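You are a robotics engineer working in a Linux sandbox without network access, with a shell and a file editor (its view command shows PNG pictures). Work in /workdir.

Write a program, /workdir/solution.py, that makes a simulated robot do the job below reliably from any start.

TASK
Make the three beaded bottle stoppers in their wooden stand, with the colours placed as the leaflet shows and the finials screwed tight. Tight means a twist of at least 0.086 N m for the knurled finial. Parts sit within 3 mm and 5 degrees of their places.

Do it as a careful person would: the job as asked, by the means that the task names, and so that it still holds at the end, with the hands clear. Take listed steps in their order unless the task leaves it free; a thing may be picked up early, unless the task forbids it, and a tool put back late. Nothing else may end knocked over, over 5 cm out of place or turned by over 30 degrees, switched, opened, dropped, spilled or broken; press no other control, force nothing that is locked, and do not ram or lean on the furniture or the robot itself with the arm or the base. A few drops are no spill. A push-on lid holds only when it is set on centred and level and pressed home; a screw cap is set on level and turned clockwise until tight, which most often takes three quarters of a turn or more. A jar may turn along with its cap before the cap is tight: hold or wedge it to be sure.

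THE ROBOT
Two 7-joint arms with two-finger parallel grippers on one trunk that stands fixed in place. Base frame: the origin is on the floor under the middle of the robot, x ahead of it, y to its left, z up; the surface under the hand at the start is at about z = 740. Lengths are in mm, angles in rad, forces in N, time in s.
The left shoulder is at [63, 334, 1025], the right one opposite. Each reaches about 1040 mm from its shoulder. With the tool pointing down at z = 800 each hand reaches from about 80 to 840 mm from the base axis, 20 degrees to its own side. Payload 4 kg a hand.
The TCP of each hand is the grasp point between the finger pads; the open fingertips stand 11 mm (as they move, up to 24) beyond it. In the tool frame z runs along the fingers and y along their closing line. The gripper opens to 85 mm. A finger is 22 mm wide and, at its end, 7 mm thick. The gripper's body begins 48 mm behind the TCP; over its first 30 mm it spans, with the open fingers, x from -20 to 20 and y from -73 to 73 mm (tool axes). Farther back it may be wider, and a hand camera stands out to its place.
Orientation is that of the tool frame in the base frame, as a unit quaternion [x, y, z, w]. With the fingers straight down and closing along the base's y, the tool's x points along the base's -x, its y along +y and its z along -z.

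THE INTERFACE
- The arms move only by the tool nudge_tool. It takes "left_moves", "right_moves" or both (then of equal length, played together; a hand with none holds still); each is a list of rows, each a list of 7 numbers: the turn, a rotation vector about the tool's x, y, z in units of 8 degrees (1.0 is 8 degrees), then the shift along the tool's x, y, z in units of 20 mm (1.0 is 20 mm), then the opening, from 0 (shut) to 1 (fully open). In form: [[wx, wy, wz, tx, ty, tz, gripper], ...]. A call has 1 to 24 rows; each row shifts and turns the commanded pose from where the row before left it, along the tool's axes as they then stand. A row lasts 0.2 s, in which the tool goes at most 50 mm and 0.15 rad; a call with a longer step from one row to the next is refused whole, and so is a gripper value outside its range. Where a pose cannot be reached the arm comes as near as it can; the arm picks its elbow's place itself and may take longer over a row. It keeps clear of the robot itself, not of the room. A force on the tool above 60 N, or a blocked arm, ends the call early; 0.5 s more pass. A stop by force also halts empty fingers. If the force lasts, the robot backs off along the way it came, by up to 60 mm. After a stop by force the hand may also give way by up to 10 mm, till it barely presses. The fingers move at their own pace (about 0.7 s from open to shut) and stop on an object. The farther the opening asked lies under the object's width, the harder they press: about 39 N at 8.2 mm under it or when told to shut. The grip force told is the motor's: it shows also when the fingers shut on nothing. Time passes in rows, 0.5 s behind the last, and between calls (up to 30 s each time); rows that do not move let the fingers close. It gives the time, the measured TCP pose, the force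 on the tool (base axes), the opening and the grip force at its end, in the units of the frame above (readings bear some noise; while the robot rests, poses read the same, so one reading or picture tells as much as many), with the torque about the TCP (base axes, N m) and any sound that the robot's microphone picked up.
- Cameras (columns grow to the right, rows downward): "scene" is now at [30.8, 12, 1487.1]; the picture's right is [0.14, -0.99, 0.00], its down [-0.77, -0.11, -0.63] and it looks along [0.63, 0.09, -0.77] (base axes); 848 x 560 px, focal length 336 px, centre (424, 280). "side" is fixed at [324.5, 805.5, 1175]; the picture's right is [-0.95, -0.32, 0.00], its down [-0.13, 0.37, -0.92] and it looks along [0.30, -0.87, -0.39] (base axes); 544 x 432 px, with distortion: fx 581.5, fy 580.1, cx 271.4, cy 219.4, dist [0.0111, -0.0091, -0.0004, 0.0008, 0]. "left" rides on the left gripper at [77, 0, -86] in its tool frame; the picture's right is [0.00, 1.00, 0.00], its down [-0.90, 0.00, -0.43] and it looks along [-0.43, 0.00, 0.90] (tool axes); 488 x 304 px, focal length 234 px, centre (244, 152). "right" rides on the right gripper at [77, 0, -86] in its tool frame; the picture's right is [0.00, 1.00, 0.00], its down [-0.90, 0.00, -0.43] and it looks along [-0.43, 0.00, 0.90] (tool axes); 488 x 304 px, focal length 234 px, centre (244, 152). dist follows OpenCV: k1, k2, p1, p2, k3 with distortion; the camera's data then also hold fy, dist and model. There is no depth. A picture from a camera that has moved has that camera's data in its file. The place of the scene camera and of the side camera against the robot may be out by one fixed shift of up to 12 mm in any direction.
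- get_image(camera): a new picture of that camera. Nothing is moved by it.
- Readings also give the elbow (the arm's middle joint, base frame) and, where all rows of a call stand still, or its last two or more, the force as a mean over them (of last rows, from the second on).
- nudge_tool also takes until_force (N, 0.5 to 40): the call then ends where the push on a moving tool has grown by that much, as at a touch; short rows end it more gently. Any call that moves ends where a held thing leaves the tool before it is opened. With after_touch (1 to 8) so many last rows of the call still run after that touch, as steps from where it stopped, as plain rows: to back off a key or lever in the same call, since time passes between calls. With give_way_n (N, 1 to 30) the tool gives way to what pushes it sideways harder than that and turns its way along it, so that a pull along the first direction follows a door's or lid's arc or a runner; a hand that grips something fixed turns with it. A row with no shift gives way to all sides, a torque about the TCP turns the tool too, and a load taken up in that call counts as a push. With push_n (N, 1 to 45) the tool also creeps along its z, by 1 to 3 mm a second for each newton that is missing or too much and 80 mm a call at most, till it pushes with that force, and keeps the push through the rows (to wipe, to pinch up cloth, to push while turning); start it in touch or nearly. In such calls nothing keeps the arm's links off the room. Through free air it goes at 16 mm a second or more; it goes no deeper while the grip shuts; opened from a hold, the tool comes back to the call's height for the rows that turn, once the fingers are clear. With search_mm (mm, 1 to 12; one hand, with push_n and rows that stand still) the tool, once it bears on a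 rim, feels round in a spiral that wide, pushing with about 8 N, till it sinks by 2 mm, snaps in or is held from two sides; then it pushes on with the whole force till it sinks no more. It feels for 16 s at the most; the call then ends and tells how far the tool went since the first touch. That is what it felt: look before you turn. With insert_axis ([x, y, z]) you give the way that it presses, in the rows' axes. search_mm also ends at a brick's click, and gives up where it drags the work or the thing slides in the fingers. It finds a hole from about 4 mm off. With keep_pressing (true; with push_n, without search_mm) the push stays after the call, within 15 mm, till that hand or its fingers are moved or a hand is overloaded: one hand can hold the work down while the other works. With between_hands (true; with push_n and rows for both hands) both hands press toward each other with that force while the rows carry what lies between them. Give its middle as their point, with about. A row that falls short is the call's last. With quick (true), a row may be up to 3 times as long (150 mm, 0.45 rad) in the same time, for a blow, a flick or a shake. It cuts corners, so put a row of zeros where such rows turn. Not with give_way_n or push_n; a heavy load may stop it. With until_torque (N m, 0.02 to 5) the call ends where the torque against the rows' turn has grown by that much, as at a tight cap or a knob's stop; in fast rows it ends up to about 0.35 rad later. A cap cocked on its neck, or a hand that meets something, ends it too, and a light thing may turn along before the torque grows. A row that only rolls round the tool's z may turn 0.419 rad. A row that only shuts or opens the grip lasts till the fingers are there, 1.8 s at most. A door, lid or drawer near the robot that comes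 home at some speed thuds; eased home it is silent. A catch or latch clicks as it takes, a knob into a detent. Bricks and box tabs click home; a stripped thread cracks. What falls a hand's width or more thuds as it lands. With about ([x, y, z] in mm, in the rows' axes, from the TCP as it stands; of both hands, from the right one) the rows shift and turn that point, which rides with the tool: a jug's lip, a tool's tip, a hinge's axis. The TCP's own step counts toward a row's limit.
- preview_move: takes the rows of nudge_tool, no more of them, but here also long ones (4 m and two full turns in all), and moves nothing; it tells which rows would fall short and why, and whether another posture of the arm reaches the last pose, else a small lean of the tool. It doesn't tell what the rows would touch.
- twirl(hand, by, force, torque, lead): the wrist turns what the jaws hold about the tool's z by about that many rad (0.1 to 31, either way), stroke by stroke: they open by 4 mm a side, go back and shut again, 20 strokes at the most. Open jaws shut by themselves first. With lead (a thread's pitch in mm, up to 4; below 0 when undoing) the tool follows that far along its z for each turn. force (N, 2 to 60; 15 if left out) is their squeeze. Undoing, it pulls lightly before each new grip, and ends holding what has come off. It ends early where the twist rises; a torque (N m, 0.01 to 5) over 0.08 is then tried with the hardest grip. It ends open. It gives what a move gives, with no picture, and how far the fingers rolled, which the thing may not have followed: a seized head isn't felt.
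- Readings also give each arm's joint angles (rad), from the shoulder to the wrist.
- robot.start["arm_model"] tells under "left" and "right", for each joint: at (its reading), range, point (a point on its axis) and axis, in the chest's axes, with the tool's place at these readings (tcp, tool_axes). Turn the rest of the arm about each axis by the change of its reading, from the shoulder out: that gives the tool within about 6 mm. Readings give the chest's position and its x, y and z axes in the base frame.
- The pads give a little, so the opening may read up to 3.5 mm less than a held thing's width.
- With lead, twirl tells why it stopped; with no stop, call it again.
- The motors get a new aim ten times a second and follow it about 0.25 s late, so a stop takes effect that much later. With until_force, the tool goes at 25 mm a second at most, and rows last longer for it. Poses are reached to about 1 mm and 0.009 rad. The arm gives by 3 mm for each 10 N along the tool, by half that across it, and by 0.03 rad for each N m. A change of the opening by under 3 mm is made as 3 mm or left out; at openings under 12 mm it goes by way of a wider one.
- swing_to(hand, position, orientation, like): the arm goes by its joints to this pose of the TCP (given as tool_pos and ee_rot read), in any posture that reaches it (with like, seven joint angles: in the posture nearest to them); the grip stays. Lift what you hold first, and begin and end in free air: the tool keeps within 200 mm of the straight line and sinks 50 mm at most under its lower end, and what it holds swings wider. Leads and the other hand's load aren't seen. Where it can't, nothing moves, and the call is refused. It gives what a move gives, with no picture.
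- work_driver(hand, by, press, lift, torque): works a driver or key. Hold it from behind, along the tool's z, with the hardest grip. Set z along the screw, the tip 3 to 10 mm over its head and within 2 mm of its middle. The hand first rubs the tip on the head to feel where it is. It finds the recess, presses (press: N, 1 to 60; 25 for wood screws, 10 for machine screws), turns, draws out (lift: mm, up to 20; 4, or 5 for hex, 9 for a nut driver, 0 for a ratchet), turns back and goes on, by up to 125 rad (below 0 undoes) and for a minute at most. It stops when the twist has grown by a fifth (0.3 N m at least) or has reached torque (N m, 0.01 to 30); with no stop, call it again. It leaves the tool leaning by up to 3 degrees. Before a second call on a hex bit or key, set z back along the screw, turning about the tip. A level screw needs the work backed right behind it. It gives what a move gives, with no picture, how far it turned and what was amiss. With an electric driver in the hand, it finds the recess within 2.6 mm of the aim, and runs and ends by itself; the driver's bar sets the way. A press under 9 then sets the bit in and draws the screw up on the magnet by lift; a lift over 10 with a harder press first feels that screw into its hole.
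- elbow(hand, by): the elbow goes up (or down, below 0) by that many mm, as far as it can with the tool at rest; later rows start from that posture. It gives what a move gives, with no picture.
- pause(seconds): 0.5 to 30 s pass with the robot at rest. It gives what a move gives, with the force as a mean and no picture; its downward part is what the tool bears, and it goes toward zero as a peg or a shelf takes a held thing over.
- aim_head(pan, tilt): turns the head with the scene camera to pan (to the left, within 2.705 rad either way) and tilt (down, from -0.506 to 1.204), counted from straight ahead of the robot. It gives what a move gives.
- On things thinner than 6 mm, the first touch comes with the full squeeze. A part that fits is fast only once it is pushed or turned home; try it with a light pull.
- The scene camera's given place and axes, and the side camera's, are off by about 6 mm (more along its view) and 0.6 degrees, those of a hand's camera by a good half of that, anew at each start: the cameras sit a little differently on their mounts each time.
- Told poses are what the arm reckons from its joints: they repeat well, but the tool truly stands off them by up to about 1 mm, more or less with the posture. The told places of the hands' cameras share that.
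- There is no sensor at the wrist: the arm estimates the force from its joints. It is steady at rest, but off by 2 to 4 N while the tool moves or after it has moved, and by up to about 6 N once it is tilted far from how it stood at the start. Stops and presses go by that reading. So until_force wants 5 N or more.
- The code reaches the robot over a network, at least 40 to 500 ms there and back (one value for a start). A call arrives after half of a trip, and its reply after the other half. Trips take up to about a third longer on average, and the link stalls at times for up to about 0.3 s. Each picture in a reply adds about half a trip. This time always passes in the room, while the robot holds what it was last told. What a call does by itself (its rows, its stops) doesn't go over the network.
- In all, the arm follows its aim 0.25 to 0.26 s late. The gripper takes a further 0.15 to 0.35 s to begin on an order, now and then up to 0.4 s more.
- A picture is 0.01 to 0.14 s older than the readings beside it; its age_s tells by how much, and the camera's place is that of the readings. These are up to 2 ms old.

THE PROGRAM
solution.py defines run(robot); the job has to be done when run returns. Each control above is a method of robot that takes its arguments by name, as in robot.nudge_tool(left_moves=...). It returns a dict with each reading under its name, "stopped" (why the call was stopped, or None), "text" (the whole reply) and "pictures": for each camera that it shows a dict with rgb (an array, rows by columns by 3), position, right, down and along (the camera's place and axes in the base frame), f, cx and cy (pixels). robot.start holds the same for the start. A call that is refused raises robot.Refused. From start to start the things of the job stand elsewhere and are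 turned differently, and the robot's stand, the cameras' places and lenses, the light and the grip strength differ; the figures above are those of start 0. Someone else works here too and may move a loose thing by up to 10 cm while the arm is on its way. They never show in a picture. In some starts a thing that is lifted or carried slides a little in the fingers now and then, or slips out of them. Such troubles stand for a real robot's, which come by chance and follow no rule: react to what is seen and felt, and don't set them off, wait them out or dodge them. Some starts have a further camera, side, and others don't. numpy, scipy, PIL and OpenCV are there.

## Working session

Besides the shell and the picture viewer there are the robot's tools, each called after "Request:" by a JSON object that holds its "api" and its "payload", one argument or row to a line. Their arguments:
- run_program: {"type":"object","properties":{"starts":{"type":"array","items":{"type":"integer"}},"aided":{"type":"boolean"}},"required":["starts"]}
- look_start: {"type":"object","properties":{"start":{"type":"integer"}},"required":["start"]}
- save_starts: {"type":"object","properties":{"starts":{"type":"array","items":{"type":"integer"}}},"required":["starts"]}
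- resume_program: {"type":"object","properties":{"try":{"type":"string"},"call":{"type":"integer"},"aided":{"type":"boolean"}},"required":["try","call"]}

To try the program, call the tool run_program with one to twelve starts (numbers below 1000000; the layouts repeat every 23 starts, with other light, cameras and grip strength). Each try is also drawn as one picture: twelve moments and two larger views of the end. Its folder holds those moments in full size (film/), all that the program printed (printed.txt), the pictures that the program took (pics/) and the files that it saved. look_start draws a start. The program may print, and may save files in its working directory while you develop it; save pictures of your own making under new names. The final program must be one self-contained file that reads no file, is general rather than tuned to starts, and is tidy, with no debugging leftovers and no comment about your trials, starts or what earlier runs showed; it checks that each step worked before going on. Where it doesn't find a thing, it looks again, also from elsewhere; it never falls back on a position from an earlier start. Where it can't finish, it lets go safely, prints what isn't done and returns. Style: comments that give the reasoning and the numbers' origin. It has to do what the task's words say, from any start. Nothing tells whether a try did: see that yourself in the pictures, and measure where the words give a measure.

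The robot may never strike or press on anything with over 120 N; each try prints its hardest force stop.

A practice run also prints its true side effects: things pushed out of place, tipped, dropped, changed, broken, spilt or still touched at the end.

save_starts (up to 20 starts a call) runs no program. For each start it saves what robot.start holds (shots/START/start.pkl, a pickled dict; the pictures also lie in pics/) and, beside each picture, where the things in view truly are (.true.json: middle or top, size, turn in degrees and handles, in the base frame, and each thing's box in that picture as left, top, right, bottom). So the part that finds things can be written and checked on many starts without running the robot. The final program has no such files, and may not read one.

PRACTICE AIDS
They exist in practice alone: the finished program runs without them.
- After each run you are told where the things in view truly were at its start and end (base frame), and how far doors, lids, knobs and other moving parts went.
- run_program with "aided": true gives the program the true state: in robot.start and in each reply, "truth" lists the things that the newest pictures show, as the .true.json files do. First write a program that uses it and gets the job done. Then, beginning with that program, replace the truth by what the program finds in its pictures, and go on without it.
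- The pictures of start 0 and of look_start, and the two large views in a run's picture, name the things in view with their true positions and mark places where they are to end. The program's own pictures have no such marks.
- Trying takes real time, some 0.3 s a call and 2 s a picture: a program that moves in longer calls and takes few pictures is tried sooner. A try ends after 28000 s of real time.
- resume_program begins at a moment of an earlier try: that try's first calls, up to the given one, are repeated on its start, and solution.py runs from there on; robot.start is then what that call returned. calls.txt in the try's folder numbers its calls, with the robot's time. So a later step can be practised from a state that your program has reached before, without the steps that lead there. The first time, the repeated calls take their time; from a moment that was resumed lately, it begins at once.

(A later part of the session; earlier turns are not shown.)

```bash
cd /workdir && cat src/f_job.py
```

```text
# ---------------------------------------------------------------- the job
# Where the cameras look down from to find the parts: x, y in the stand's frame, and the
# hand's yaw.  The further views are turned so that they cover the table's front and sides.
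SURVEY = [(-60, 40, 0), (90, 40, 0), (90, 220, 0), (-60, 220, 0),
          (-60, -110, 0), (90, -110, 0), (120, -310, 0), (-60, -310, 0)]
WIDE_SURVEY = [(40, 420, 0), (-130, 330, 1.4), (-130, 60, -1.4), (40, -480, 0), (-130, -400, -1.4), (-130, -130, 1.4)]
# The least likeness of a part that is there: half way to what a bare place can show.
LIKENESS = {BLANK: 0.36, DISC: 0.52, SWIRL: 0.52, FINIAL: 0.26}
TIGHT = 0.17        # N m: twice what the task asks
SLIDE = 9.0         # the most that a part can slide in the fingers and still be held
ATTEMPTS = 14       # for one part, counting the moves that only bring it nearer or stand it up


def shows(part, views, floor):
    """Whether the views bear out a part's shape and colour at its pose."""
    colours, colour = COLOURS[part.kind], colour_at(views, part.pos)
    return (np.mean([likeness(part, view, floor) for view in views]) > LIKENESS[part.kind]
            and part.colour == min(colours, key=lambda name: unlike(colour, colours[name])))


class Job:
    def __init__(self, robot):
        readings = dict(robot.start)
        self.arms = [Arm(robot, readings, name) for name in ("left", "right")]
        self.parts = []
        self.leaflet = (-LEAFLET_HALF - 150, LEAFLET_HALF + 150)    # its span in y, until it is seen
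        self.misses = []            # (name, place, weight) wherever a part was tried for in vain

    def terrain(self, arm, without=None):
        return Terrain(arm.stand, [part for part in self.parts if part is not without], self.leaflet)

    def park(self, arm):
        if arm.parked:
            return
        pos, rot = arm.park_pose()
        try:
            arm.travel(pos, rot, self.terrain(arm))
        except Trouble:
            arm.rise(pos[2] - arm.pos[2])
        if arm.awkward:
            arm.unwind()
        arm.parked = True

    def go(self, arm, pos, rot, without=None):
        """Only one arm is over the board at a time."""
        for other in self.arms:
            if other is not arm or (arm.awkward and not arm.load):
                self.park(other)
        arm.travel(pos, rot, self.terrain(arm, without))

    def look_at(self, arm, target, distance, taken, facing=np.zeros(3)):
        """A picture of the target from a side that is not yet among those taken."""
        options = viewpoints(arm, target, self.terrain(arm), distance)
        if not options:
            raise Trouble(f"the {arm.name} camera cannot get to {target.round()}")
        _, pos, rot, sight = next_view(options, taken, facing)
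        taken.append(sight)
        arm.asked = FULL_OPEN
        self.go(arm, pos, rot)
        return arm.look()

    # ------------------------------------------------------------ getting to know the place
    def find_board(self):
        """Finds the stand roughly with the head, then exactly with each hand."""
        for arm in self.arms:
            arm.unwind()
        for pan, tilt in ((0.0, 0.9), (0.35, 0.75), (-0.35, 0.75)):
            self.arms[0].call("aim_head", pan=pan, tilt=tilt)
            score, stand = find_stand(View(self.arms[0].call("get_image", camera="scene")["pictures"]["scene"]))
            if score < 400:         # pixels of outline; the whole of it has 700 or more
                continue
            try:
                for arm in self.arms:
                    arm.stand = stand
                    self.calibrate(arm)
                    stand = arm.stand
                return
            except Trouble as trouble:
                print(trouble)
                for arm in self.arms:
                    self.park(arm)
        raise Trouble("the stand was not found")

    def calibrate(self, arm):
        """Fixes the stand's pose and the camera's mount as this arm reckons them."""
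        views, taken = [], []

        def look_and_fit(distance):
            views.extend(self.look_at(arm, arm.stand.socket(i), distance, taken) for i in range(3))
            arm.stand, share = fit_stand(views, arm.stand, arm)
            if share < 0.5:         # a good fit has two thirds or more
                raise Trouble(f"the {arm.name} camera does not see the stand where the head did")
            self.parts = [Part(BLANK, arm.stand.to_base((*xy, RACK_Z + 9))) for xy in RACK_XY]

        look_and_fit(160)
        # Pictures alone cannot tell the stand's height from the camera's, so it is felt.
        arm.asked = 0.0
        spot = arm.stand.to_base((0, SOCKET_Y[0] / 2 * arm.side, fingertip(0)))
        self.go(arm, spot + 20 * UP, tool_axes(arm.stand.yaw - 0.4 * arm.side))
        if not arm.lower(spot[2] - 15, step=2.0):
            raise Trouble("the stand's top was not felt")
        arm.stand = Stand(arm.stand.pos + (arm.pos[2] - spot[2]) * UP, arm.stand.yaw)
        arm.rise(30)
        look_and_fit(70)

    def read_colours(self):
        """The leaflet's colours for each kind of part, left to right."""
        taken = []
        for arm in self.arms[::-1] * 3:
            target = arm.stand.to_base((LEAFLET_FOOT + 60 / np.tan(LEAFLET_LEAN), 0, TABLE_Z + 60))
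            facing = about_z(arm.stand.yaw) @ (-np.sin(LEAFLET_LEAN), 0, np.cos(LEAFLET_LEAN))
            read = read_leaflet(self.look_at(arm, target, 130, taken, facing), arm.stand)
            if read:
                orders, middle = read
                self.leaflet = (middle - LEAFLET_HALF, middle + LEAFLET_HALF)
                return {BLANK: ("steel",) * 3, FINIAL: ("steel",) * 3, **orders}
        raise Trouble("the leaflet could not be read")

    def look_down(self, places):
        views = []
        for x, y, yaw in sorted(places, key=lambda place: place[1] < 0):
            arm = self.arms[y < 0]
            for more in (0.0, 0.7, -0.7):
                rot = tool_axes(yaw + more, 0.445)      # the camera's own lean, so it looks straight down
                pos = arm.stand.to_base((x, y, 250)) - rot @ CAMERA
                if arm.wrist_roll(pos, rot) is not None:
                    arm.asked = FULL_OPEN
                    self.go(arm, pos, rot)
                    views.append(arm.look())
                    break
        return views

    def masks(self, settled):
        """What a search leaves out: the leaflet, the fixtures but for their tops, the holes
        in those, and the parts whose places are settled."""
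        stand = self.arms[0].stand
        top = 260 * np.array([np.cos(LEAFLET_LEAN), 0, np.sin(LEAFLET_LEAN)])
        masks = [([np.add((LEAFLET_FOOT - 4, y, TABLE_Z), shift) for y in self.leaflet
                   for shift in (0 * top, top, top * (1, 1, 0))], False)]
        masks += [(box_skin((*box[:4], BOARD_Z, box[4]), 999), False) for box in FIXTURES]
        masks += [(box_skin((*box, box[4]), 999), True) for box in FIXTURES[:2]]
        masks += [(SOCKET_CORNER * CIRCLE + (x, y, RACK_Z * ((x, y) in RACK_XY)), False) for x, y in BLANK_HOLES]
        return ([(stand.to_base(shape), searched) for shape, searched in masks]
                + [(part.rings().reshape(-1, 3), False) for part in settled])

    def survey(self, wanted, wide=False):
        """Looks down on the table and gives each loose part the spot that suits it best."""
        stand, views = self.arms[0].stand, self.look_down(SURVEY + wide * WIDE_SURVEY)
        settled = [part for part in self.parts if part not in wanted
                   and (part.home or (part.kind is BLANK and part.upright))]
        loose = wanted + [part for part in self.parts if part not in settled + wanted]
        spots = find_spots(views, stand, self.masks(settled))
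        colours = [colour_at(views, pos) for pos, _ in spots]
        if len(spots) < len(loose):
            raise Trouble("too few parts are in sight")
        costs = [[self.doubt(part, pos, colour) - strength for (pos, strength), colour in zip(spots, colours)]
                 for part in loose]
        for i, j in zip(*linear_sum_assignment(costs)):
            part, pos = loose[i], spots[j][0]
            if part in wanted or apart(part.pos, pos) > 12:
                part.take_pose(Part(part.kind, (*pos[:2], stand.floor(pos) + under(part.kind, UP))))
                part.seen_by = None
            if part not in self.parts:
                self.parts.append(part)

    def doubt(self, part, pos, colour):
        """What speaks against a spot being this part, on the scale of the spots' strength."""
        local = self.arms[0].stand.from_base(pos)
        doubt = 2 * unlike(colour, COLOURS[part.kind][part.colour])
        if part in self.parts:      # what falls or is moved does not end far off
            doubt += min(apart(pos, part.pos) / 500, 0.4)
        if min(apart(local, xy) for xy in PEG_XY) < 14:
            doubt += -0.15 if part.kind is DISC and part not in self.parts else 0.3
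        if min(apart(local, xy) for xy in MARKS) < 16:
            doubt += 0.35
        return doubt + sum(weight for name, place, weight in self.misses
                           if name == part.name and apart(pos, place) < 14)

    # ------------------------------------------------------------ one part
    def lost(self, part, weight, why):
        self.misses.append((part.name, part.pos, weight))
        return Lost(f"the {part.name} at {part.pos.round()} {why}")

    def inspect(self, arm, part):
        """Looks at a loose part from several sides until it is plain how it rests."""
        sighting, taken = Sighting(part.kind, part.pos, arm.stand, 24 if part.kind is BLANK else 15), []
        for count in range(1, 6):
            sighting.add(self.look_at(arm, part.pos, 80 if part.kind is BLANK else 45, taken))
            found, lead = sighting.best()
            if count >= 2 + (part.kind is FINIAL) and lead > 30:
                break
        found.colour, floor = part.colour, arm.stand.floor(found.pos)
        refine(found, sighting.views, floor)
        if not shows(found, sighting.views, floor):
            raise self.lost(part, 0.5, "is not there")
        part.take_pose(found)
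        part.seen_by = arm

    def plan(self, part, socket, arms):
        terrain = self.terrain(arms[0], part)
        return plan_fitting(arms, part, socket, terrain) or plan_staging(arms, part, terrain)

    def prepare(self, part, socket):
        """The next move for a part, worked out from a close look by the arm that will make it."""
        move = self.plan(part, socket, self.arms)
        arm = move.arm if move else min(self.arms, key=lambda arm: apart(arm.shoulder, part.pos))
        self.inspect(arm, part)
        move = self.plan(part, socket, sorted(self.arms, key=lambda other: other is not arm))
        if move and move.arm is not arm:
            self.inspect(move.arm, part)
            move = self.plan(part, socket, [move.arm])
        if not move:
            raise self.lost(part, 0.25, "cannot be gripped")
        return move

    def pick(self, part, move):
        arm = move.arm
        arm.asked = move.width + move.spread
        hover = move.grasp_pos + max(30, self.terrain(arm).lift(move.grasp_pos, move.grasp_rot, arm.asked, 4) + 5) * UP
        self.go(arm, hover, move.grasp_rot)
        arm.settle(hover, move.grasp_rot)
        if likeness(part, arm.look(), arm.stand.floor(part.pos)) < LIKENESS[part.kind] / 2:
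            raise self.lost(part, 0.1, "has been moved")
        arm.lower(move.grasp_pos[2])
        if arm.pos[2] > move.grasp_pos[2] + 2.5:
            arm.rise(30)
            raise self.lost(part, 0.2, "has something in the fingers' way")
        arm.grip(0.0)
        if abs(arm.opening - move.width) > 2.5:
            arm.let_go()
            raise self.lost(part, 0.2, "was not between the jaws")
        # The jaws have centred it along their closing line.
        arm.load = Part(part.kind, (part.pos - arm.pos) @ arm.rot * (1, 0, 1), part.axis @ arm.rot)

    def set_down(self, part, arm, point, rot, within=6.0):
        """Carries the held part over a point and lowers it there by touch.  Where it stops
        more than `within` too high, it bears on a rim or has slid in the fingers."""
        pos = point - rot @ arm.load.pos
        hover = pos + (max(self.terrain(arm, part).depth(pos + arm.load.rings() @ rot.T, 3).max(), 0) + SLIDE + 3) * UP
        self.go(arm, hover, rot, part)
        arm.settle(hover, rot)
        arm.lower(pos[2] - 0.5, step=2.0)
        if arm.pos[2] > pos[2] + within:
            arm.feel_in()
        if arm.pos[2] > pos[2] + SLIDE:
            arm.lower(pos[2] - 0.5)
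        if arm.pos[2] > pos[2] + SLIDE:
            raise Trouble(f"the {part.name} stays {arm.pos[2] - pos[2]:.0f} mm over its place")

    def carry(self, part, move):
        """Takes the held part to the move's end and leaves the fingers open round it."""
        arm, threads = move.arm, move.fits and part.kind is FINIAL
        point = move.place_pos + move.place_rot @ move.hold + threads * THREAD * UP
        try:
            # A finial on the rod's tip is 3.2 mm higher than on the thread: half of that tells.
            self.set_down(part, arm, point, move.place_rot, 1.6 if threads else 6.0)
        except Trouble as trouble:
            if arm.load:
                self.put_back(part, move)
                raise
            if apart(arm.pos, move.place_pos) > 15:         # else it may have fallen into place
                if apart(arm.pos, move.grasp_pos) < 15:
                    raise
                part.pos = np.append(arm.pos[:2], part.pos[2])
                raise Lost(f"the {part.name} has slipped") from trouble
        part.axis = move.place_rot @ move.grasp_rot.T @ part.axis
        part.pos = point if move.fits else np.append(point[:2], arm.stand.floor(point) + under(part.kind, part.axis))

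    def put_back(self, part, move):
        """Leaves the held part where it came from or, failing that, on what is under it."""
        arm = move.arm
        try:
            self.set_down(part, arm, part.pos, move.grasp_rot)
        except Trouble:
            if arm.load:
                arm.lower(arm.stand.pos[2] + TABLE_Z)
        arm.let_go()

    def screw(self, arm, part, socket):
        """Turns a finial that stands on its rod until it is tight."""
        arm.grip(FINIAL.width + 12)         # whatever the grip was, the wrist must turn about the rod
        arm.settle(arm.stand.socket(socket, FINIAL.seat + THREAD + fingertip(FINIAL.width) - FINIAL.depth), arm.rot)
        arm.grip(0.0)
        if abs(arm.opening - FINIAL.width) > 2.5:
            raise Lost("the finial is not on its rod")
        turns, stopped = 0.0, None
        while not stopped and turns < 9:
            reply = arm.call("twirl", hand=arm.name, by=24, force=15, torque=TIGHT, lead=PITCH)
            turns, stopped = turns + reply["fingers rolled"] / (2 * np.pi), reply["stopped"]
        if not stopped or "torque" not in stopped:
            raise Trouble("the finial does not come tight")
        # The blank has turned along by half its socket's play; that is taken back.
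        arm.grip(0.0)
        arm.play([(np.radians((0, 0, -2.3)), np.zeros(3))])

    def seated(self, arm, part):
        """Whether the part shows at the height of its seat, from two sides or more."""
        views, taken, floor = [], [], arm.stand.pos[2]
        for count in range(1, 5):
            views.append(self.look_at(arm, part.pos, 80 if part.kind is BLANK else 50, taken))
            if count > 1:
                found = Part(part.kind, part.pos, spin=part.spin, colour=part.colour)
                refine(found, views, floor, 2.0, 9.0)
                if abs(found.pos[2] - part.pos[2]) < 3 and shows(found, views, floor):
                    return True
        return False

    def advance(self, part, socket):
        """Makes one move with a part: to its seat, or to where the next move can get it there."""
        move = self.prepare(part, socket)
        arm = move.arm
        self.pick(part, move)
        try:
            self.carry(part, move)
            if move.fits and part.kind is FINIAL:
                self.screw(arm, part, socket)
        finally:
            if arm.asked == 0:
                arm.let_go()
        if move.fits:
            part.take_pose(Part(part.kind, arm.stand.socket(socket, part.kind.seat), spin=arm.stand.yaw))
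            part.home = part.kind is FINIAL or self.seated(arm, part)
            if not part.home:
                raise Trouble(f"the {part.name} does not show in its seat")

    def fit(self, part, socket):
        lost, searches = False, 0
        for _ in range(ATTEMPTS):
            try:
                if lost:
                    searches += 1
                    self.survey([part], wide=searches > 1)
                    lost = False
                self.advance(part, socket)
            except Trouble as trouble:
                print(trouble)
                lost = lost or isinstance(trouble, Lost)
            if part.home:
                return
        raise Trouble(f"the {part.name} could not be fitted")

    def build(self):
        self.find_board()
        orders = self.read_colours()
        self.survey([Part(kind, np.zeros(3), colour=colour)
                     for kind in (DISC, SWIRL, FINIAL) for colour in orders[kind]])
        for kind in (BLANK, DISC, SWIRL, FINIAL):       # the leaflet's steps, in their order
            for socket, colour in enumerate(orders[kind]):
                spare = [part for part in self.parts if (part.kind, part.colour, part.home) == (kind, colour, False)]
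                self.fit(max(spare, key=lambda part: part.pos[1] + 0.1 * part.pos[0]), socket)


def run(robot):
    job = Job(robot)
    try:
        job.build()
        print("The three stoppers are built and tight.")
    except (Trouble, robot.Refused) as trouble:
        left = [part.name for part in job.parts if not part.home]
        print(f"Not finished: {trouble}. Not fitted: {', '.join(left) or 'all parts'}.")
    for arm in job.arms:
        job.park(arm)
```

Request:
{"api": "run_program", "payload": {
  "starts": [6,9,11,12,14,15,16,17],
  "aided": true
}}

```text
start 6: the program ran to its end; ended at 398 s after 212 calls; force stops 0; side effects: none; picture: runs/018_start6/film.png
truly, at the start (base frame, mm): stopper blank middle [703.0, 305.0, 810.0], turned -90.0 degrees; white disc bead middle [563.0, 380.0, 766.0], turned -90.0 degrees; blue swirl bead middle [742.0, -80.0, 767.0], turned 162.0 degrees; stopper blank middle [633.0, 305.0, 810.0], turned -90.0 degrees; yellow disc bead middle [703.0, 380.0, 766.0], turned -90.0 degrees; green swirl bead middle [544.0, -132.0, 767.0], turned -136.0 degrees; stopper blank middle [563.0, 305.0, 810.0], turned -90.0 degrees; purple disc bead middle [633.0, 380.0, 766.0], turned -90.0 degrees; orange swirl bead middle [646.0, -2.0, 767.0], turned 10.0 degrees; knurled finial middle [641.0, -102.0, 764.0], turned -164.0 degrees; knurled finial middle [612.0, -151.0, 764.0], turned 103.0 degrees; knurled finial middle [504.0, 126.0, 764.0], turned -123.0 degrees; stopper stand middle [613.0, 140.0, 781.0], turned -90.0 degrees; stopper board middle [613.0, 140.0, 769.0], turned -90.0 degrees
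truly, at the end (base frame, mm): stopper blank middle [612.0, 204.0, 816.0], turned -22.0 degrees; white disc bead middle [563.0, 380.0, 766.0], turned -90.0 degrees; blue swirl bead middle [742.0, -80.0, 767.0], turned 162.0 degrees; stopper blank middle [626.0, 260.0, 806.0], turned -93.0 degrees; yellow disc bead middle [703.0, 380.0, 766.0], turned -90.0 degrees; green swirl bead middle [544.0, -132.0, 767.0], turned -136.0 degrees; stopper blank middle [563.0, 305.0, 810.0], turned -89.0 degrees; purple disc bead middle [633.0, 380.0, 766.0], turned -90.0 degrees; orange swirl bead middle [646.0, -2.0, 767.0], turned 10.0 degrees; knurled finial middle [641.0, -102.0, 764.0], turned -164.0 degrees; knurled finial middle [612.0, -151.0, 764.0], turned 103.0 degrees; knurled finial middle [504.0, 126.0, 764.0], turned -123.0 degrees; stopper stand middle [613.0, 140.0, 781.0], turned -90.0 degrees; stopper board middle [613.0, 140.0, 769.0], turned -90.0 degrees
[85] the steel blank does not show in its seat
[132] the steel blank has slipped
[179] the part left the fingers
[211] The three stoppers are built and tight.

start 9: the program ran to its end; ended at 484 s after 209 calls; force stops 0; side effects: none; picture: runs/018_start9/film.png
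truly, at the start (base frame, mm): stopper blank middle [703.0, 105.0, 810.0], turned -90.0 degrees; white disc bead middle [563.0, 180.0, 766.0], turned -90.0 degrees; blue swirl bead middle [747.0, -33.0, 767.0], turned 150.0 degrees; stopper blank middle [633.0, 105.0, 810.0], turned -90.0 degrees; yellow disc bead middle [703.0, 180.0, 766.0], turned -90.0 degrees; green swirl bead middle [515.0, -218.0, 767.0], turned -172.0 degrees; stopper blank middle [563.0, 105.0, 810.0], turned -90.0 degrees; purple disc bead middle [633.0, 180.0, 766.0], turned -90.0 degrees; orange swirl bead middle [746.0, -187.0, 767.0], turned -91.0 degrees; knurled finial middle [649.0, -338.0, 764.0], turned 42.0 degrees; knurled finial middle [747.0, -330.0, 764.0], turned 23.0 degrees; knurled finial middle [495.0, -118.0, 764.0], turned -106.0 degrees; stopper stand middle [613.0, -60.0, 781.0], turned -90.0 degrees; stopper board middle [613.0, -60.0, 769.0], turned -90.0 degrees
truly, at the end (base frame, mm): stopper blank middle [596.0, -48.0, 822.0], turned -22.0 degrees; white disc bead middle [563.0, 180.0, 766.0], turned -90.0 degrees; blue swirl bead middle [747.0, -33.0, 767.0], turned 150.0 degrees; stopper blank middle [615.0, 67.0, 768.0], turned -94.0 degrees; yellow disc bead middle [703.0, 180.0, 766.0], turned -90.0 degrees; green swirl bead middle [515.0, -218.0, 767.0], turned -172.0 degrees; stopper blank middle [563.0, 106.0, 810.0], turned -92.0 degrees; purple disc bead middle [633.0, 180.0, 766.0], turned -90.0 degrees; orange swirl bead middle [746.0, -187.0, 767.0], turned -91.0 degrees; knurled finial middle [649.0, -338.0, 764.0], turned 42.0 degrees; knurled finial middle [747.0, -330.0, 764.0], turned 23.0 degrees; knurled finial middle [495.0, -118.0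, 764.0], turned -106.0 degrees
[83] the steel blank does not show in its seat
[130] the steel blank has slipped
[177] the part left the fingers
[208] The three stoppers are built and tight.

start 11: the program ran to its end; ended at 439 s after 213 calls; force stops 0; side effects: none; picture: runs/018_start11/film.png
truly, at the start (base frame, mm): stopper blank middle [703.0, 255.0, 810.0], turned -90.0 degrees; white disc bead middle [563.0, 330.0, 766.0], turned -90.0 degrees; blue swirl bead middle [740.0, -23.0, 767.0], turned -24.0 degrees; stopper blank middle [633.0, 255.0, 810.0], turned -90.0 degrees; yellow disc bead middle [703.0, 330.0, 766.0], turned -90.0 degrees; green swirl bead middle [525.0, 141.0, 767.0], turned 127.0 degrees; stopper blank middle [563.0, 255.0, 810.0], turned -90.0 degrees; purple disc bead middle [633.0, 330.0, 766.0], turned -90.0 degrees; orange swirl bead middle [703.0, 158.0, 767.0], turned -20.0 degrees; knurled finial middle [732.0, -134.0, 764.0], turned -108.0 degrees; knurled finial middle [628.0, -211.0, 764.0], turned 28.0 degrees; knurled finial middle [482.0, -201.0, 764.0], turned -82.0 degrees; stopper stand middle [613.0, 90.0, 781.0], turned -90.0 degrees; stopper board middle [613.0, 90.0, 769.0], turned -90.0 degrees
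truly, at the end (base frame, mm): stopper blank middle [690.0, 137.0, 768.0], turned -179.0 degrees; white disc bead middle [563.0, 330.0, 766.0], turned -90.0 degrees; blue swirl bead middle [740.0, -23.0, 767.0], turned -24.0 degrees; stopper blank middle [633.0, 128.0, 822.0], turned -154.0 degrees; yellow disc bead middle [703.0, 330.0, 766.0], turned -90.0 degrees; green swirl bead middle [525.0, 141.0, 767.0], turned 127.0 degrees; stopper blank middle [605.0, 110.0, 822.0], turned -148.0 degrees; purple disc bead middle [633.0, 330.0, 766.0], turned -90.0 degrees; orange swirl bead middle [723.0, 156.0, 767.0], turned -35.0 degrees; knurled finial middle [732.0, -134.0, 764.0], turned -108.0 degrees; knurled finial middle [628.0, -211.0, 764.0], turned 28.0 degrees; knurled finial middle [482.0, -201.0, 764.0], turned -82.0 degrees
[73] the steel blank has slipped
[131] the steel blank does not show in its seat
[180] the steel blank has slipped
[212] The three stoppers are built and tight.

start 12: the program ran to its end; ended at 424 s after 208 calls; force stops 0; side effects: none; picture: runs/018_start12/film.png
truly, at the start (base frame, mm): stopper blank middle [753.0, 255.0, 810.0], turned -90.0 degrees; white disc bead middle [613.0, 330.0, 766.0], turned -90.0 degrees; blue swirl bead middle [796.0, 92.0, 767.0], turned 83.0 degrees; stopper blank middle [683.0, 255.0, 810.0], turned -90.0 degrees; yellow disc bead middle [753.0, 330.0, 766.0], turned -90.0 degrees; green swirl bead middle [554.0, 55.0, 767.0], turned -75.0 degrees; stopper blank middle [613.0, 255.0, 810.0], turned -90.0 degrees; purple disc bead middle [683.0, 330.0, 766.0], turned -90.0 degrees; orange swirl bead middle [779.0, -126.0, 767.0], turned -143.0 degrees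; knurled finial middle [736.0, -193.0, 764.0], turned 42.0 degrees; knurled finial middle [719.0, -144.0, 764.0], turned 38.0 degrees; knurled finial middle [542.0, -118.0, 764.0], turned 61.0 degrees; stopper stand middle [663.0, 90.0, 781.0], turned -90.0 degrees; stopper board middle [663.0, 90.0, 769.0], turned -90.0 degrees
truly, at the end (base frame, mm): stopper blank middle [753.0, 256.0, 810.0], turned -88.0 degrees; white disc bead middle [613.0, 330.0, 766.0], turned -90.0 degrees; blue swirl bead middle [796.0, 92.0, 767.0], turned 83.0 degrees; stopper blank middle [623.0, 222.0, 768.0], turned -79.0 degrees; yellow disc bead middle [753.0, 330.0, 766.0], turned -90.0 degrees; green swirl bead middle [554.0, 55.0, 767.0], turned -75.0 degrees; stopper blank middle [649.0, 130.0, 822.0], turned -148.0 degrees; purple disc bead middle [683.0, 330.0, 766.0], turned -90.0 degrees; orange swirl bead middle [779.0, -126.0, 767.0], turned -143.0 degrees; knurled finial middle [736.0, -193.0, 764.0], turned 42.0 degrees; knurled finial middle [719.0, -144.0, 764.0], turned 38.0 degrees; knurled finial middle [542.0, -118.0, 764.0], turned 61.0 degrees
[74] the part left the fingers
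[122] the steel blank has slipped
[175] the steel blank has slipped
[207] The three stoppers are built and tight.

start 14: the program ran to its end; ended at 430 s after 212 calls; force stops 0; side effects: none; picture: runs/018_start14/film.png
truly, at the start (base frame, mm): stopper blank middle [753.0, 255.0, 810.0], turned -90.0 degrees; white disc bead middle [613.0, 330.0, 766.0], turned -90.0 degrees; blue swirl bead middle [775.0, 207.0, 767.0], turned -171.0 degrees; stopper blank middle [683.0, 255.0, 810.0], turned -90.0 degrees; yellow disc bead middle [753.0, 330.0, 766.0], turned -90.0 degrees; green swirl bead middle [540.0, -161.0, 767.0], turned 82.0 degrees; stopper blank middle [613.0, 255.0, 810.0], turned -90.0 degrees; purple disc bead middle [683.0, 330.0, 766.0], turned -90.0 degrees; orange swirl bead middle [773.0, 76.0, 767.0], turned -136.0 degrees; knurled finial middle [744.0, -200.0, 764.0], turned 7.0 degrees; knurled finial middle [641.0, -128.0, 764.0], turned 115.0 degrees; knurled finial middle [601.0, -41.0, 764.0], turned 142.0 degrees; stopper stand middle [663.0, 90.0, 781.0], turned -90.0 degrees; stopper board middle [663.0, 90.0, 769.0], turned -90.0 degrees
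truly, at the end (base frame, mm): stopper blank middle [647.0, 203.0, 768.0], turned -71.0 degrees; white disc bead middle [599.0, 309.0, 766.0], turned -89.0 degrees; blue swirl bead middle [765.0, 191.0, 767.0], turned -169.0 degrees; stopper blank middle [673.0, 185.0, 773.0], turned -88.0 degrees; yellow disc bead middle [739.0, 313.0, 766.0], turned -89.0 degrees; green swirl bead middle [539.0, -183.0, 767.0], turned 83.0 degrees; stopper blank middle [601.0, 233.0, 810.0], turned -89.0 degrees; purple disc bead middle [669.0, 311.0, 766.0], turned -89.0 degrees; orange swirl bead middle [766.0, 60.0, 767.0], turned -135.0 degrees; knurled finial middle [744.0, -217.0, 764.0], turned 9.0 degrees; knurled finial middle [639.0, -148.0, 764.0], turned 116.0 degrees; knurled finial middle [597.0, -62.0, 764.0], turned 143.0 degrees
[74] the steel blank has slipped
[137] the steel blank does not show in its seat
[186] the part left the fingers
[209] Not finished: the left arm did not get where it was sent. Not fitted: white disc bead, yellow disc bead, purple disc bead, blue swirl bead, green swirl bead, orange swirl bead, steel finial, steel finial, steel finial.

start 15: the program ran to its end; ended at 455 s after 215 calls; force stops 0; side effects: none; picture: runs/018_start15/film.png
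truly, at the start (base frame, mm): stopper blank middle [703.0, 255.0, 810.0], turned -90.0 degrees; white disc bead middle [563.0, 330.0, 766.0], turned -90.0 degrees; blue swirl bead middle [741.0, 28.0, 767.0], turned -33.0 degrees; stopper blank middle [633.0, 255.0, 810.0], turned -90.0 degrees; yellow disc bead middle [703.0, 330.0, 766.0], turned -90.0 degrees; green swirl bead middle [474.0, 125.0, 767.0], turned -162.0 degrees; stopper blank middle [563.0, 255.0, 810.0], turned -90.0 degrees; purple disc bead middle [633.0, 330.0, 766.0], turned -90.0 degrees; orange swirl bead middle [751.0, -65.0, 767.0], turned -153.0 degrees; knurled finial middle [681.0, -214.0, 764.0], turned -177.0 degrees; knurled finial middle [683.0, -173.0, 764.0], turned -167.0 degrees; knurled finial middle [537.0, -20.0, 764.0], turned 13.0 degrees; stopper stand middle [613.0, 90.0, 781.0], turned -90.0 degrees; stopper board middle [613.0, 90.0, 769.0], turned -90.0 degrees
truly, at the end (base frame, mm): stopper blank middle [702.0, 172.0, 768.0], turned 171.0 degrees; white disc bead middle [563.0, 330.0, 766.0], turned -90.0 degrees; blue swirl bead middle [741.0, 28.0, 767.0], turned -33.0 degrees; stopper blank middle [612.0, 158.0, 812.0], turned -89.0 degrees; yellow disc bead middle [703.0, 330.0, 766.0], turned -90.0 degrees; green swirl bead middle [474.0, 125.0, 767.0], turned -162.0 degrees; stopper blank middle [563.0, 256.0, 810.0], turned -88.0 degrees; purple disc bead middle [633.0, 330.0, 766.0], turned -90.0 degrees; orange swirl bead middle [751.0, -65.0, 767.0], turned -153.0 degrees; knurled finial middle [681.0, -214.0, 764.0], turned -177.0 degrees; knurled finial middle [683.0, -173.0, 764.0], turned -167.0 degrees; knurled finial middle [537.0, -20.0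, 764.0], turned 13.0 degrees
[76] the steel blank has slipped
[136] the steel blank does not show in its seat
[182] the part left the fingers
[214] The three stoppers are built and tight.

start 16: the program ran to its end; ended at 426 s after 214 calls; force stops 0; side effects: none; picture: runs/018_start16/film.png
truly, at the start (base frame, mm): stopper blank middle [703.0, 155.0, 810.0], turned -90.0 degrees; white disc bead middle [563.0, 230.0, 766.0], turned -90.0 degrees; blue swirl bead middle [724.0, -166.0, 767.0], turned 120.0 degrees; stopper blank middle [633.0, 155.0, 810.0], turned -90.0 degrees; yellow disc bead middle [703.0, 230.0, 766.0], turned -90.0 degrees; green swirl bead middle [549.0, -200.0, 767.0], turned -176.0 degrees; stopper blank middle [563.0, 155.0, 810.0], turned -90.0 degrees; purple disc bead middle [633.0, 230.0, 766.0], turned -90.0 degrees; orange swirl bead middle [704.0, -72.0, 767.0], turned 15.0 degrees; knurled finial middle [687.0, -293.0, 764.0], turned 88.0 degrees; knurled finial middle [761.0, -259.0, 764.0], turned -125.0 degrees; knurled finial middle [496.0, -154.0, 764.0], turned 91.0 degrees; stopper stand middle [613.0, -10.0, 781.0], turned -90.0 degrees; stopper board middle [613.0, -10.0, 769.0], turned -90.0 degrees
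truly, at the end (base frame, mm): stopper blank middle [704.0, 155.0, 810.0], turned -92.0 degrees; white disc bead middle [563.0, 230.0, 766.0], turned -90.0 degrees; blue swirl bead middle [724.0, -166.0, 767.0], turned 120.0 degrees; stopper blank middle [630.0, 2.0, 822.0], turned -160.0 degrees; yellow disc bead middle [703.0, 230.0, 766.0], turned -90.0 degrees; green swirl bead middle [549.0, -200.0, 767.0], turned -176.0 degrees; stopper blank middle [550.0, 58.0, 768.0], turned -175.0 degrees; purple disc bead middle [633.0, 230.0, 766.0], turned -90.0 degrees; orange swirl bead middle [704.0, -72.0, 767.0], turned 15.0 degrees; knurled finial middle [687.0, -293.0, 764.0], turned 88.0 degrees; knurled finial middle [761.0, -259.0, 764.0], turned -125.0 degrees; knurled finial middle [496.0, -154.0, 764.0], turned 91.0 degrees
[76] the part left the fingers
[134] the steel blank does not show in its seat
[181] the steel blank has slipped
[213] The three stoppers are built and tight.

start 17: the program ran to its end; ended at 493 s after 214 calls; force stops 0; side effects: none; picture: runs/018_start17/film.png
truly, at the start (base frame, mm): stopper blank middle [703.0, 255.0, 810.0], turned -90.0 degrees; white disc bead middle [563.0, 330.0, 766.0], turned -90.0 degrees; blue swirl bead middle [726.0, 49.0, 767.0], turned -60.0 degrees; stopper blank middle [633.0, 255.0, 810.0], turned -90.0 degrees; yellow disc bead middle [703.0, 330.0, 766.0], turned -90.0 degrees; green swirl bead middle [488.0, 59.0, 767.0], turned -163.0 degrees; stopper blank middle [563.0, 255.0, 810.0], turned -90.0 degrees; purple disc bead middle [633.0, 330.0, 766.0], turned -90.0 degrees; orange swirl bead middle [689.0, 160.0, 767.0], turned -75.0 degrees; knurled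 finial middle [675.0, -214.0, 764.0], turned -54.0 degrees; knurled finial middle [630.0, -187.0, 764.0], turned -170.0 degrees; knurled finial middle [472.0, -152.0, 764.0], turned -122.0 degrees; stopper stand middle [613.0, 90.0, 781.0], turned -90.0 degrees; stopper board middle [613.0, 90.0, 769.0], turned -90.0 degrees
truly, at the end (base frame, mm): stopper blank middle [588.0, 143.0, 822.0], turned -73.0 degrees; white disc bead middle [563.0, 330.0, 766.0], turned -90.0 degrees; blue swirl bead middle [726.0, 49.0, 767.0], turned -60.0 degrees; stopper blank middle [633.0, 255.0, 810.0], turned -85.0 degrees; yellow disc bead middle [703.0, 330.0, 766.0], turned -90.0 degrees; green swirl bead middle [488.0, 59.0, 767.0], turned -163.0 degrees; stopper blank middle [563.0, 255.0, 810.0], turned -84.0 degrees; purple disc bead middle [633.0, 330.0, 766.0], turned -90.0 degrees; orange swirl bead middle [689.0, 160.0, 767.0], turned -75.0 degrees; knurled finial middle [675.0, -214.0, 764.0], turned -54.0 degrees; knurled finial middle [630.0, -187.0, 764.0], turned -170.0 degrees; knurled finial middle [472.0, -152.0, 764.0], turned -122.0 degrees
[87] the steel blank does not show in its seat
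[135] the part left the fingers
[181] the part left the fingers
[213] The three stoppers are built and tight.
```

```bash
cd /workdir && for s in 6 9 11 12 14 15 16 17; do echo "== $s"; grep -E "DROPPED|TRUTH|PRINT|not in truth|real|nudge_tool" runs/018_start$s/notes.txt | cut -c1-330; done
```

```text
== 6
[74] DROPPED blank at [614. 208. 893.]: [611.0, 204.0, 816.0] t94 y-21.0; [633.0, 305.0, 810.0] t0 y-90.0; [563.0, 305.0, 810.0] t0 y-90.0
[85] PRINT the steel blank does not show in its seat
[87] TRUTH {'name': 'stopper blank', 'centre': [611.0, 204.0, 816.0], 'size': [28.0, 24.0, 104.0], 'yaw': -21.0, 'tilt': 94, 'foot_top_z': [796.0, 835.0]}
[130] DROPPED blank at [622. 214. 931.]: [612.0, 204.0, 816.0] t94 y-22.0; [626.0, 260.0, 806.0] t0 y-93.0; [563.0, 305.0, 810.0] t0 y-90.0
[132] PRINT the steel blank has slipped
[134] TRUTH {'name': 'stopper blank', 'centre': [612.0, 204.0, 816.0], 'size': [28.0, 24.0, 104.0], 'yaw': -22.0, 'tilt': 94, 'foot_top_z': [796.0, 835.0]}
[177] DROPPED blank at [564. 306. 884.]: [612.0, 204.0, 816.0] t94 y-22.0; [626.0, 260.0, 806.0] t0 y-93.0; [563.0, 305.0, 810.0] t0 y-89.0
[179] PRINT the part left the fingers
[181] TRUTH {'name': 'stopper blank', 'centre': [612.0, 204.0, 816.0], 'size': [28.0, 24.0, 104.0], 'yaw': -22.0, 'tilt': 94, 'foot_top_z': [796.0, 835.0]}
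[211] PRINT The three stoppers are built and tight.
[212] real 283 s, robot 397.5
== 9
[72] DROPPED blank at [612.  10. 894.]: [595.0, -48.0, 822.0] t80 y-22.0; [633.0, 105.0, 810.0] t0 y-90.0; [563.0, 105.0, 810.0] t0 y-90.0
[83] PRINT the steel blank does not show in its seat
[85] TRUTH {'name': 'stopper blank', 'centre': [595.0, -48.0, 822.0], 'size': [28.0, 24.0, 104.0], 'yaw': -22.0, 'tilt': 80, 'foot_top_z': [795.0, 849.0]}
[128] DROPPED blank at [625.  51. 893.]: [596.0, -48.0, 822.0] t80 y-22.0; [615.0, 67.0, 768.0] t80 y-94.0; [563.0, 105.0, 810.0] t0 y-90.0
[130] PRINT the steel blank has slipped
[132] TRUTH {'name': 'stopper blank', 'centre': [596.0, -48.0, 822.0], 'size': [28.0, 24.0, 104.0], 'yaw': -22.0, 'tilt': 80, 'foot_top_z': [795.0, 849.0]}
[175] DROPPED blank at [564. 105. 884.]: [596.0, -48.0, 822.0] t80 y-22.0; [615.0, 67.0, 768.0] t80 y-94.0; [563.0, 106.0, 810.0] t0 y-92.0
[177] PRINT the part left the fingers
[179] TRUTH {'name': 'stopper blank', 'centre': [596.0, -48.0, 822.0], 'size': [28.0, 24.0, 104.0], 'yaw': -22.0, 'tilt': 80, 'foot_top_z': [795.0, 849.0]}
[208] PRINT The three stoppers are built and tight.
[209] real 310 s, robot 484.1
== 11
[71] DROPPED blank at [644. 191. 892.]: [690.0, 137.0, 768.0] t80 y-179.0; [633.0, 255.0, 810.0] t0 y-90.0; [563.0, 255.0, 810.0] t0 y-90.0
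[73] PRINT the steel blank has slipped
[75] TRUTH {'name': 'stopper blank', 'centre': [690.0, 137.0, 768.0], 'size': [28.0, 24.0, 104.0], 'yaw': -179.0, 'tilt': 80, 'foot_top_z': [747.0, 789.0]}
[120] DROPPED blank at [614.  90. 894.]: [690.0, 137.0, 768.0] t80 y-179.0; [633.0, 128.0, 822.0] t80 y-154.0; [563.0, 255.0, 810.0] t0 y-90.0
[131] PRINT the steel blank does not show in its seat
[133] TRUTH {'name': 'stopper blank', 'centre': [690.0, 137.0, 768.0], 'size': [28.0, 24.0, 104.0], 'yaw': -179.0, 'tilt': 80, 'foot_top_z': [747.0, 789.0]}
[178] DROPPED blank at [603.  73. 894.]: [690.0, 137.0, 768.0] t80 y-179.0; [633.0, 128.0, 822.0] t80 y-154.0; [605.0, 110.0, 822.0] t80 y-148.0
[180] PRINT the steel blank has slipped
[182] TRUTH {'name': 'stopper blank', 'centre': [690.0, 137.0, 768.0], 'size': [28.0, 24.0, 104.0], 'yaw': -179.0, 'tilt': 80, 'foot_top_z': [747.0, 789.0]}
[212] PRINT The three stoppers are built and tight.
[213] real 292 s, robot 439.3
== 12
[72] DROPPED blank at [751. 256. 884.]: [753.0, 256.0, 810.0] t0 y-88.0; [683.0, 255.0, 810.0] t0 y-90.0; [613.0, 255.0, 810.0] t0 y-90.0
[74] PRINT the part left the fingers
[76] TRUTH {'name': 'stopper blank', 'centre': [753.0, 256.0, 810.0], 'size': [28.0, 24.0, 104.0], 'yaw': -88.0, 'tilt': 0, 'foot_top_z': [758.0, 862.0]}
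[120] DROPPED blank at [675. 200. 894.]: [753.0, 256.0, 810.0] t0 y-88.0; [623.0, 222.0, 768.0] t80 y-79.0; [613.0, 255.0, 810.0] t0 y-90.0
[122] PRINT the steel blank has slipped
[124] TRUTH {'name': 'stopper blank', 'centre': [623.0, 222.0, 768.0], 'size': [28.0, 24.0, 104.0], 'yaw': -79.0, 'tilt': 80, 'foot_top_z': [741.0, 794.0]}
[173] DROPPED blank at [650.  76. 895.]: [753.0, 256.0, 810.0] t0 y-88.0; [623.0, 222.0, 768.0] t80 y-79.0; [649.0, 130.0, 822.0] t80 y-148.0
[175] PRINT the steel blank has slipped
[177] TRUTH {'name': 'stopper blank', 'centre': [623.0, 222.0, 768.0], 'size': [28.0, 24.0, 104.0], 'yaw': -79.0, 'tilt': 80, 'foot_top_z': [741.0, 794.0]}
[207] PRINT The three stoppers are built and tight.
[208] real 286 s, robot 424.2
== 14
[72] DROPPED blank at [693. 191. 893.]: [657.0, 222.0, 768.0] t80 y-76.0; [683.0, 255.0, 810.0] t0 y-90.0; [613.0, 255.0, 810.0] t0 y-90.0
[74] PRINT the steel blank has slipped
[76] TRUTH {'name': 'stopper blank', 'centre': [657.0, 222.0, 768.0], 'size': [28.0, 24.0, 104.0], 'yaw': -76.0, 'tilt': 80, 'foot_top_z': [741.0, 794.0]}
[126] DROPPED blank at [663.  90. 894.]: [657.0, 223.0, 768.0] t80 y-74.0; [682.0, 204.0, 773.0] t73 y-90.0; [613.0, 255.0, 810.0] t0 y-90.0
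[137] PRINT the steel blank does not show in its seat
[139] TRUTH {'name': 'stopper blank', 'centre': [657.0, 223.0, 768.0], 'size': [28.0, 24.0, 104.0], 'yaw': -74.0, 'tilt': 80, 'foot_top_z': [741.0, 795.0]}
[184] DROPPED blank at [613. 255. 883.]: [657.0, 223.0, 768.0] t80 y-74.0; [682.0, 204.0, 773.0] t73 y-90.0; [613.0, 255.0, 810.0] t0 y-85.0
[186] PRINT the part left the fingers
[188] TRUTH {'name': 'stopper blank', 'centre': [657.0, 223.0, 768.0], 'size': [28.0, 24.0, 104.0], 'yaw': -74.0, 'tilt': 80, 'foot_top_z': [741.0, 795.0]}
[209] PRINT Not finished: the left arm did not get where it was sent. Not fitted: white disc bead, yellow disc bead, purple disc bead, blue swirl bead, green swirl bead, orange swirl bead, steel finial, steel finial, steel finial.
[212] real 298 s, robot 430.1
== 15
[74] DROPPED blank at [647. 197. 894.]: [702.0, 172.0, 768.0] t80 y171.0; [633.0, 255.0, 810.0] t0 y-90.0; [563.0, 255.0, 810.0] t0 y-90.0
[76] PRINT the steel blank has slipped
[78] TRUTH {'name': 'stopper blank', 'centre': [702.0, 172.0, 768.0], 'size': [28.0, 24.0, 104.0], 'yaw': 171.0, 'tilt': 80, 'foot_top_z': [741.0, 794.0]}
[125] DROPPED blank at [611.  90. 892.]: [702.0, 172.0, 768.0] t80 y171.0; [612.0, 158.0, 812.0] t0 y-89.0; [563.0, 255.0, 810.0] t0 y-90.0
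[136] PRINT the steel blank does not show in its seat
[138] TRUTH {'name': 'stopper blank', 'centre': [702.0, 172.0, 768.0], 'size': [28.0, 24.0, 104.0], 'yaw': 171.0, 'tilt': 80, 'foot_top_z': [741.0, 794.0]}
[180] DROPPED blank at [560. 256. 883.]: [702.0, 172.0, 768.0] t80 y171.0; [612.0, 158.0, 812.0] t0 y-89.0; [563.0, 256.0, 810.0] t1 y-88.0
[182] PRINT the part left the fingers
[184] TRUTH {'name': 'stopper blank', 'centre': [702.0, 172.0, 768.0], 'size': [28.0, 24.0, 104.0], 'yaw': 171.0, 'tilt': 80, 'foot_top_z': [741.0, 794.0]}
[214] PRINT The three stoppers are built and tight.
[215] real 305 s, robot 455.0
== 16
[74] DROPPED blank at [702. 157. 884.]: [704.0, 155.0, 810.0] t0 y-92.0; [633.0, 155.0, 810.0] t0 y-90.0; [563.0, 155.0, 810.0] t0 y-90.0
[76] PRINT the part left the fingers
[78] TRUTH {'name': 'stopper blank', 'centre': [704.0, 155.0, 810.0], 'size': [28.0, 24.0, 104.0], 'yaw': -92.0, 'tilt': 0, 'foot_top_z': [758.0, 862.0]}
[123] DROPPED blank at [611.  -9. 893.]: [704.0, 155.0, 810.0] t0 y-92.0; [630.0, 2.0, 822.0] t80 y-160.0; [563.0, 155.0, 810.0] t0 y-90.0
[134] PRINT the steel blank does not show in its seat
[136] TRUTH {'name': 'stopper blank', 'centre': [630.0, 2.0, 822.0], 'size': [28.0, 24.0, 104.0], 'yaw': -160.0, 'tilt': 80, 'foot_top_z': [795.0, 848.0]}
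[179] DROPPED blank at [574. 100. 893.]: [704.0, 155.0, 810.0] t0 y-92.0; [630.0, 2.0, 822.0] t80 y-160.0; [550.0, 58.0, 768.0] t80 y-175.0
[181] PRINT the steel blank has slipped
[183] TRUTH {'name': 'stopper blank', 'centre': [630.0, 2.0, 822.0], 'size': [28.0, 24.0, 104.0], 'yaw': -160.0, 'tilt': 80, 'foot_top_z': [795.0, 848.0]}
[213] PRINT The three stoppers are built and tight.
[214] real 289 s, robot 425.6
== 17
[76] DROPPED blank at [614. 156. 894.]: [588.0, 143.0, 822.0] t80 y-73.0; [633.0, 255.0, 810.0] t0 y-90.0; [563.0, 255.0, 810.0] t0 y-90.0
[87] PRINT the steel blank does not show in its seat
[89] TRUTH {'name': 'stopper blank', 'centre': [588.0, 143.0, 822.0], 'size': [28.0, 24.0, 104.0], 'yaw': -73.0, 'tilt': 80, 'foot_top_z': [795.0, 848.0]}
[133] DROPPED blank at [634. 254. 885.]: [588.0, 143.0, 822.0] t80 y-73.0; [633.0, 255.0, 810.0] t0 y-85.0; [563.0, 255.0, 810.0] t0 y-90.0
[135] PRINT the part left the fingers
[137] TRUTH {'name': 'stopper blank', 'centre': [588.0, 143.0, 822.0], 'size': [28.0, 24.0, 104.0], 'yaw': -73.0, 'tilt': 80, 'foot_top_z': [795.0, 848.0]}
[179] DROPPED blank at [565. 252. 884.]: [588.0, 143.0, 822.0] t80 y-73.0; [633.0, 255.0, 810.0] t0 y-85.0; [563.0, 255.0, 810.0] t0 y-84.0
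[181] PRINT the part left the fingers
[183] TRUTH {'name': 'stopper blank', 'centre': [588.0, 143.0, 822.0], 'size': [28.0, 24.0, 104.0], 'yaw': -73.0, 'tilt': 80, 'foot_top_z': [795.0, 848.0]}
[213] PRINT The three stoppers are built and tight.
[214] real 316 s, robot 492.9
```

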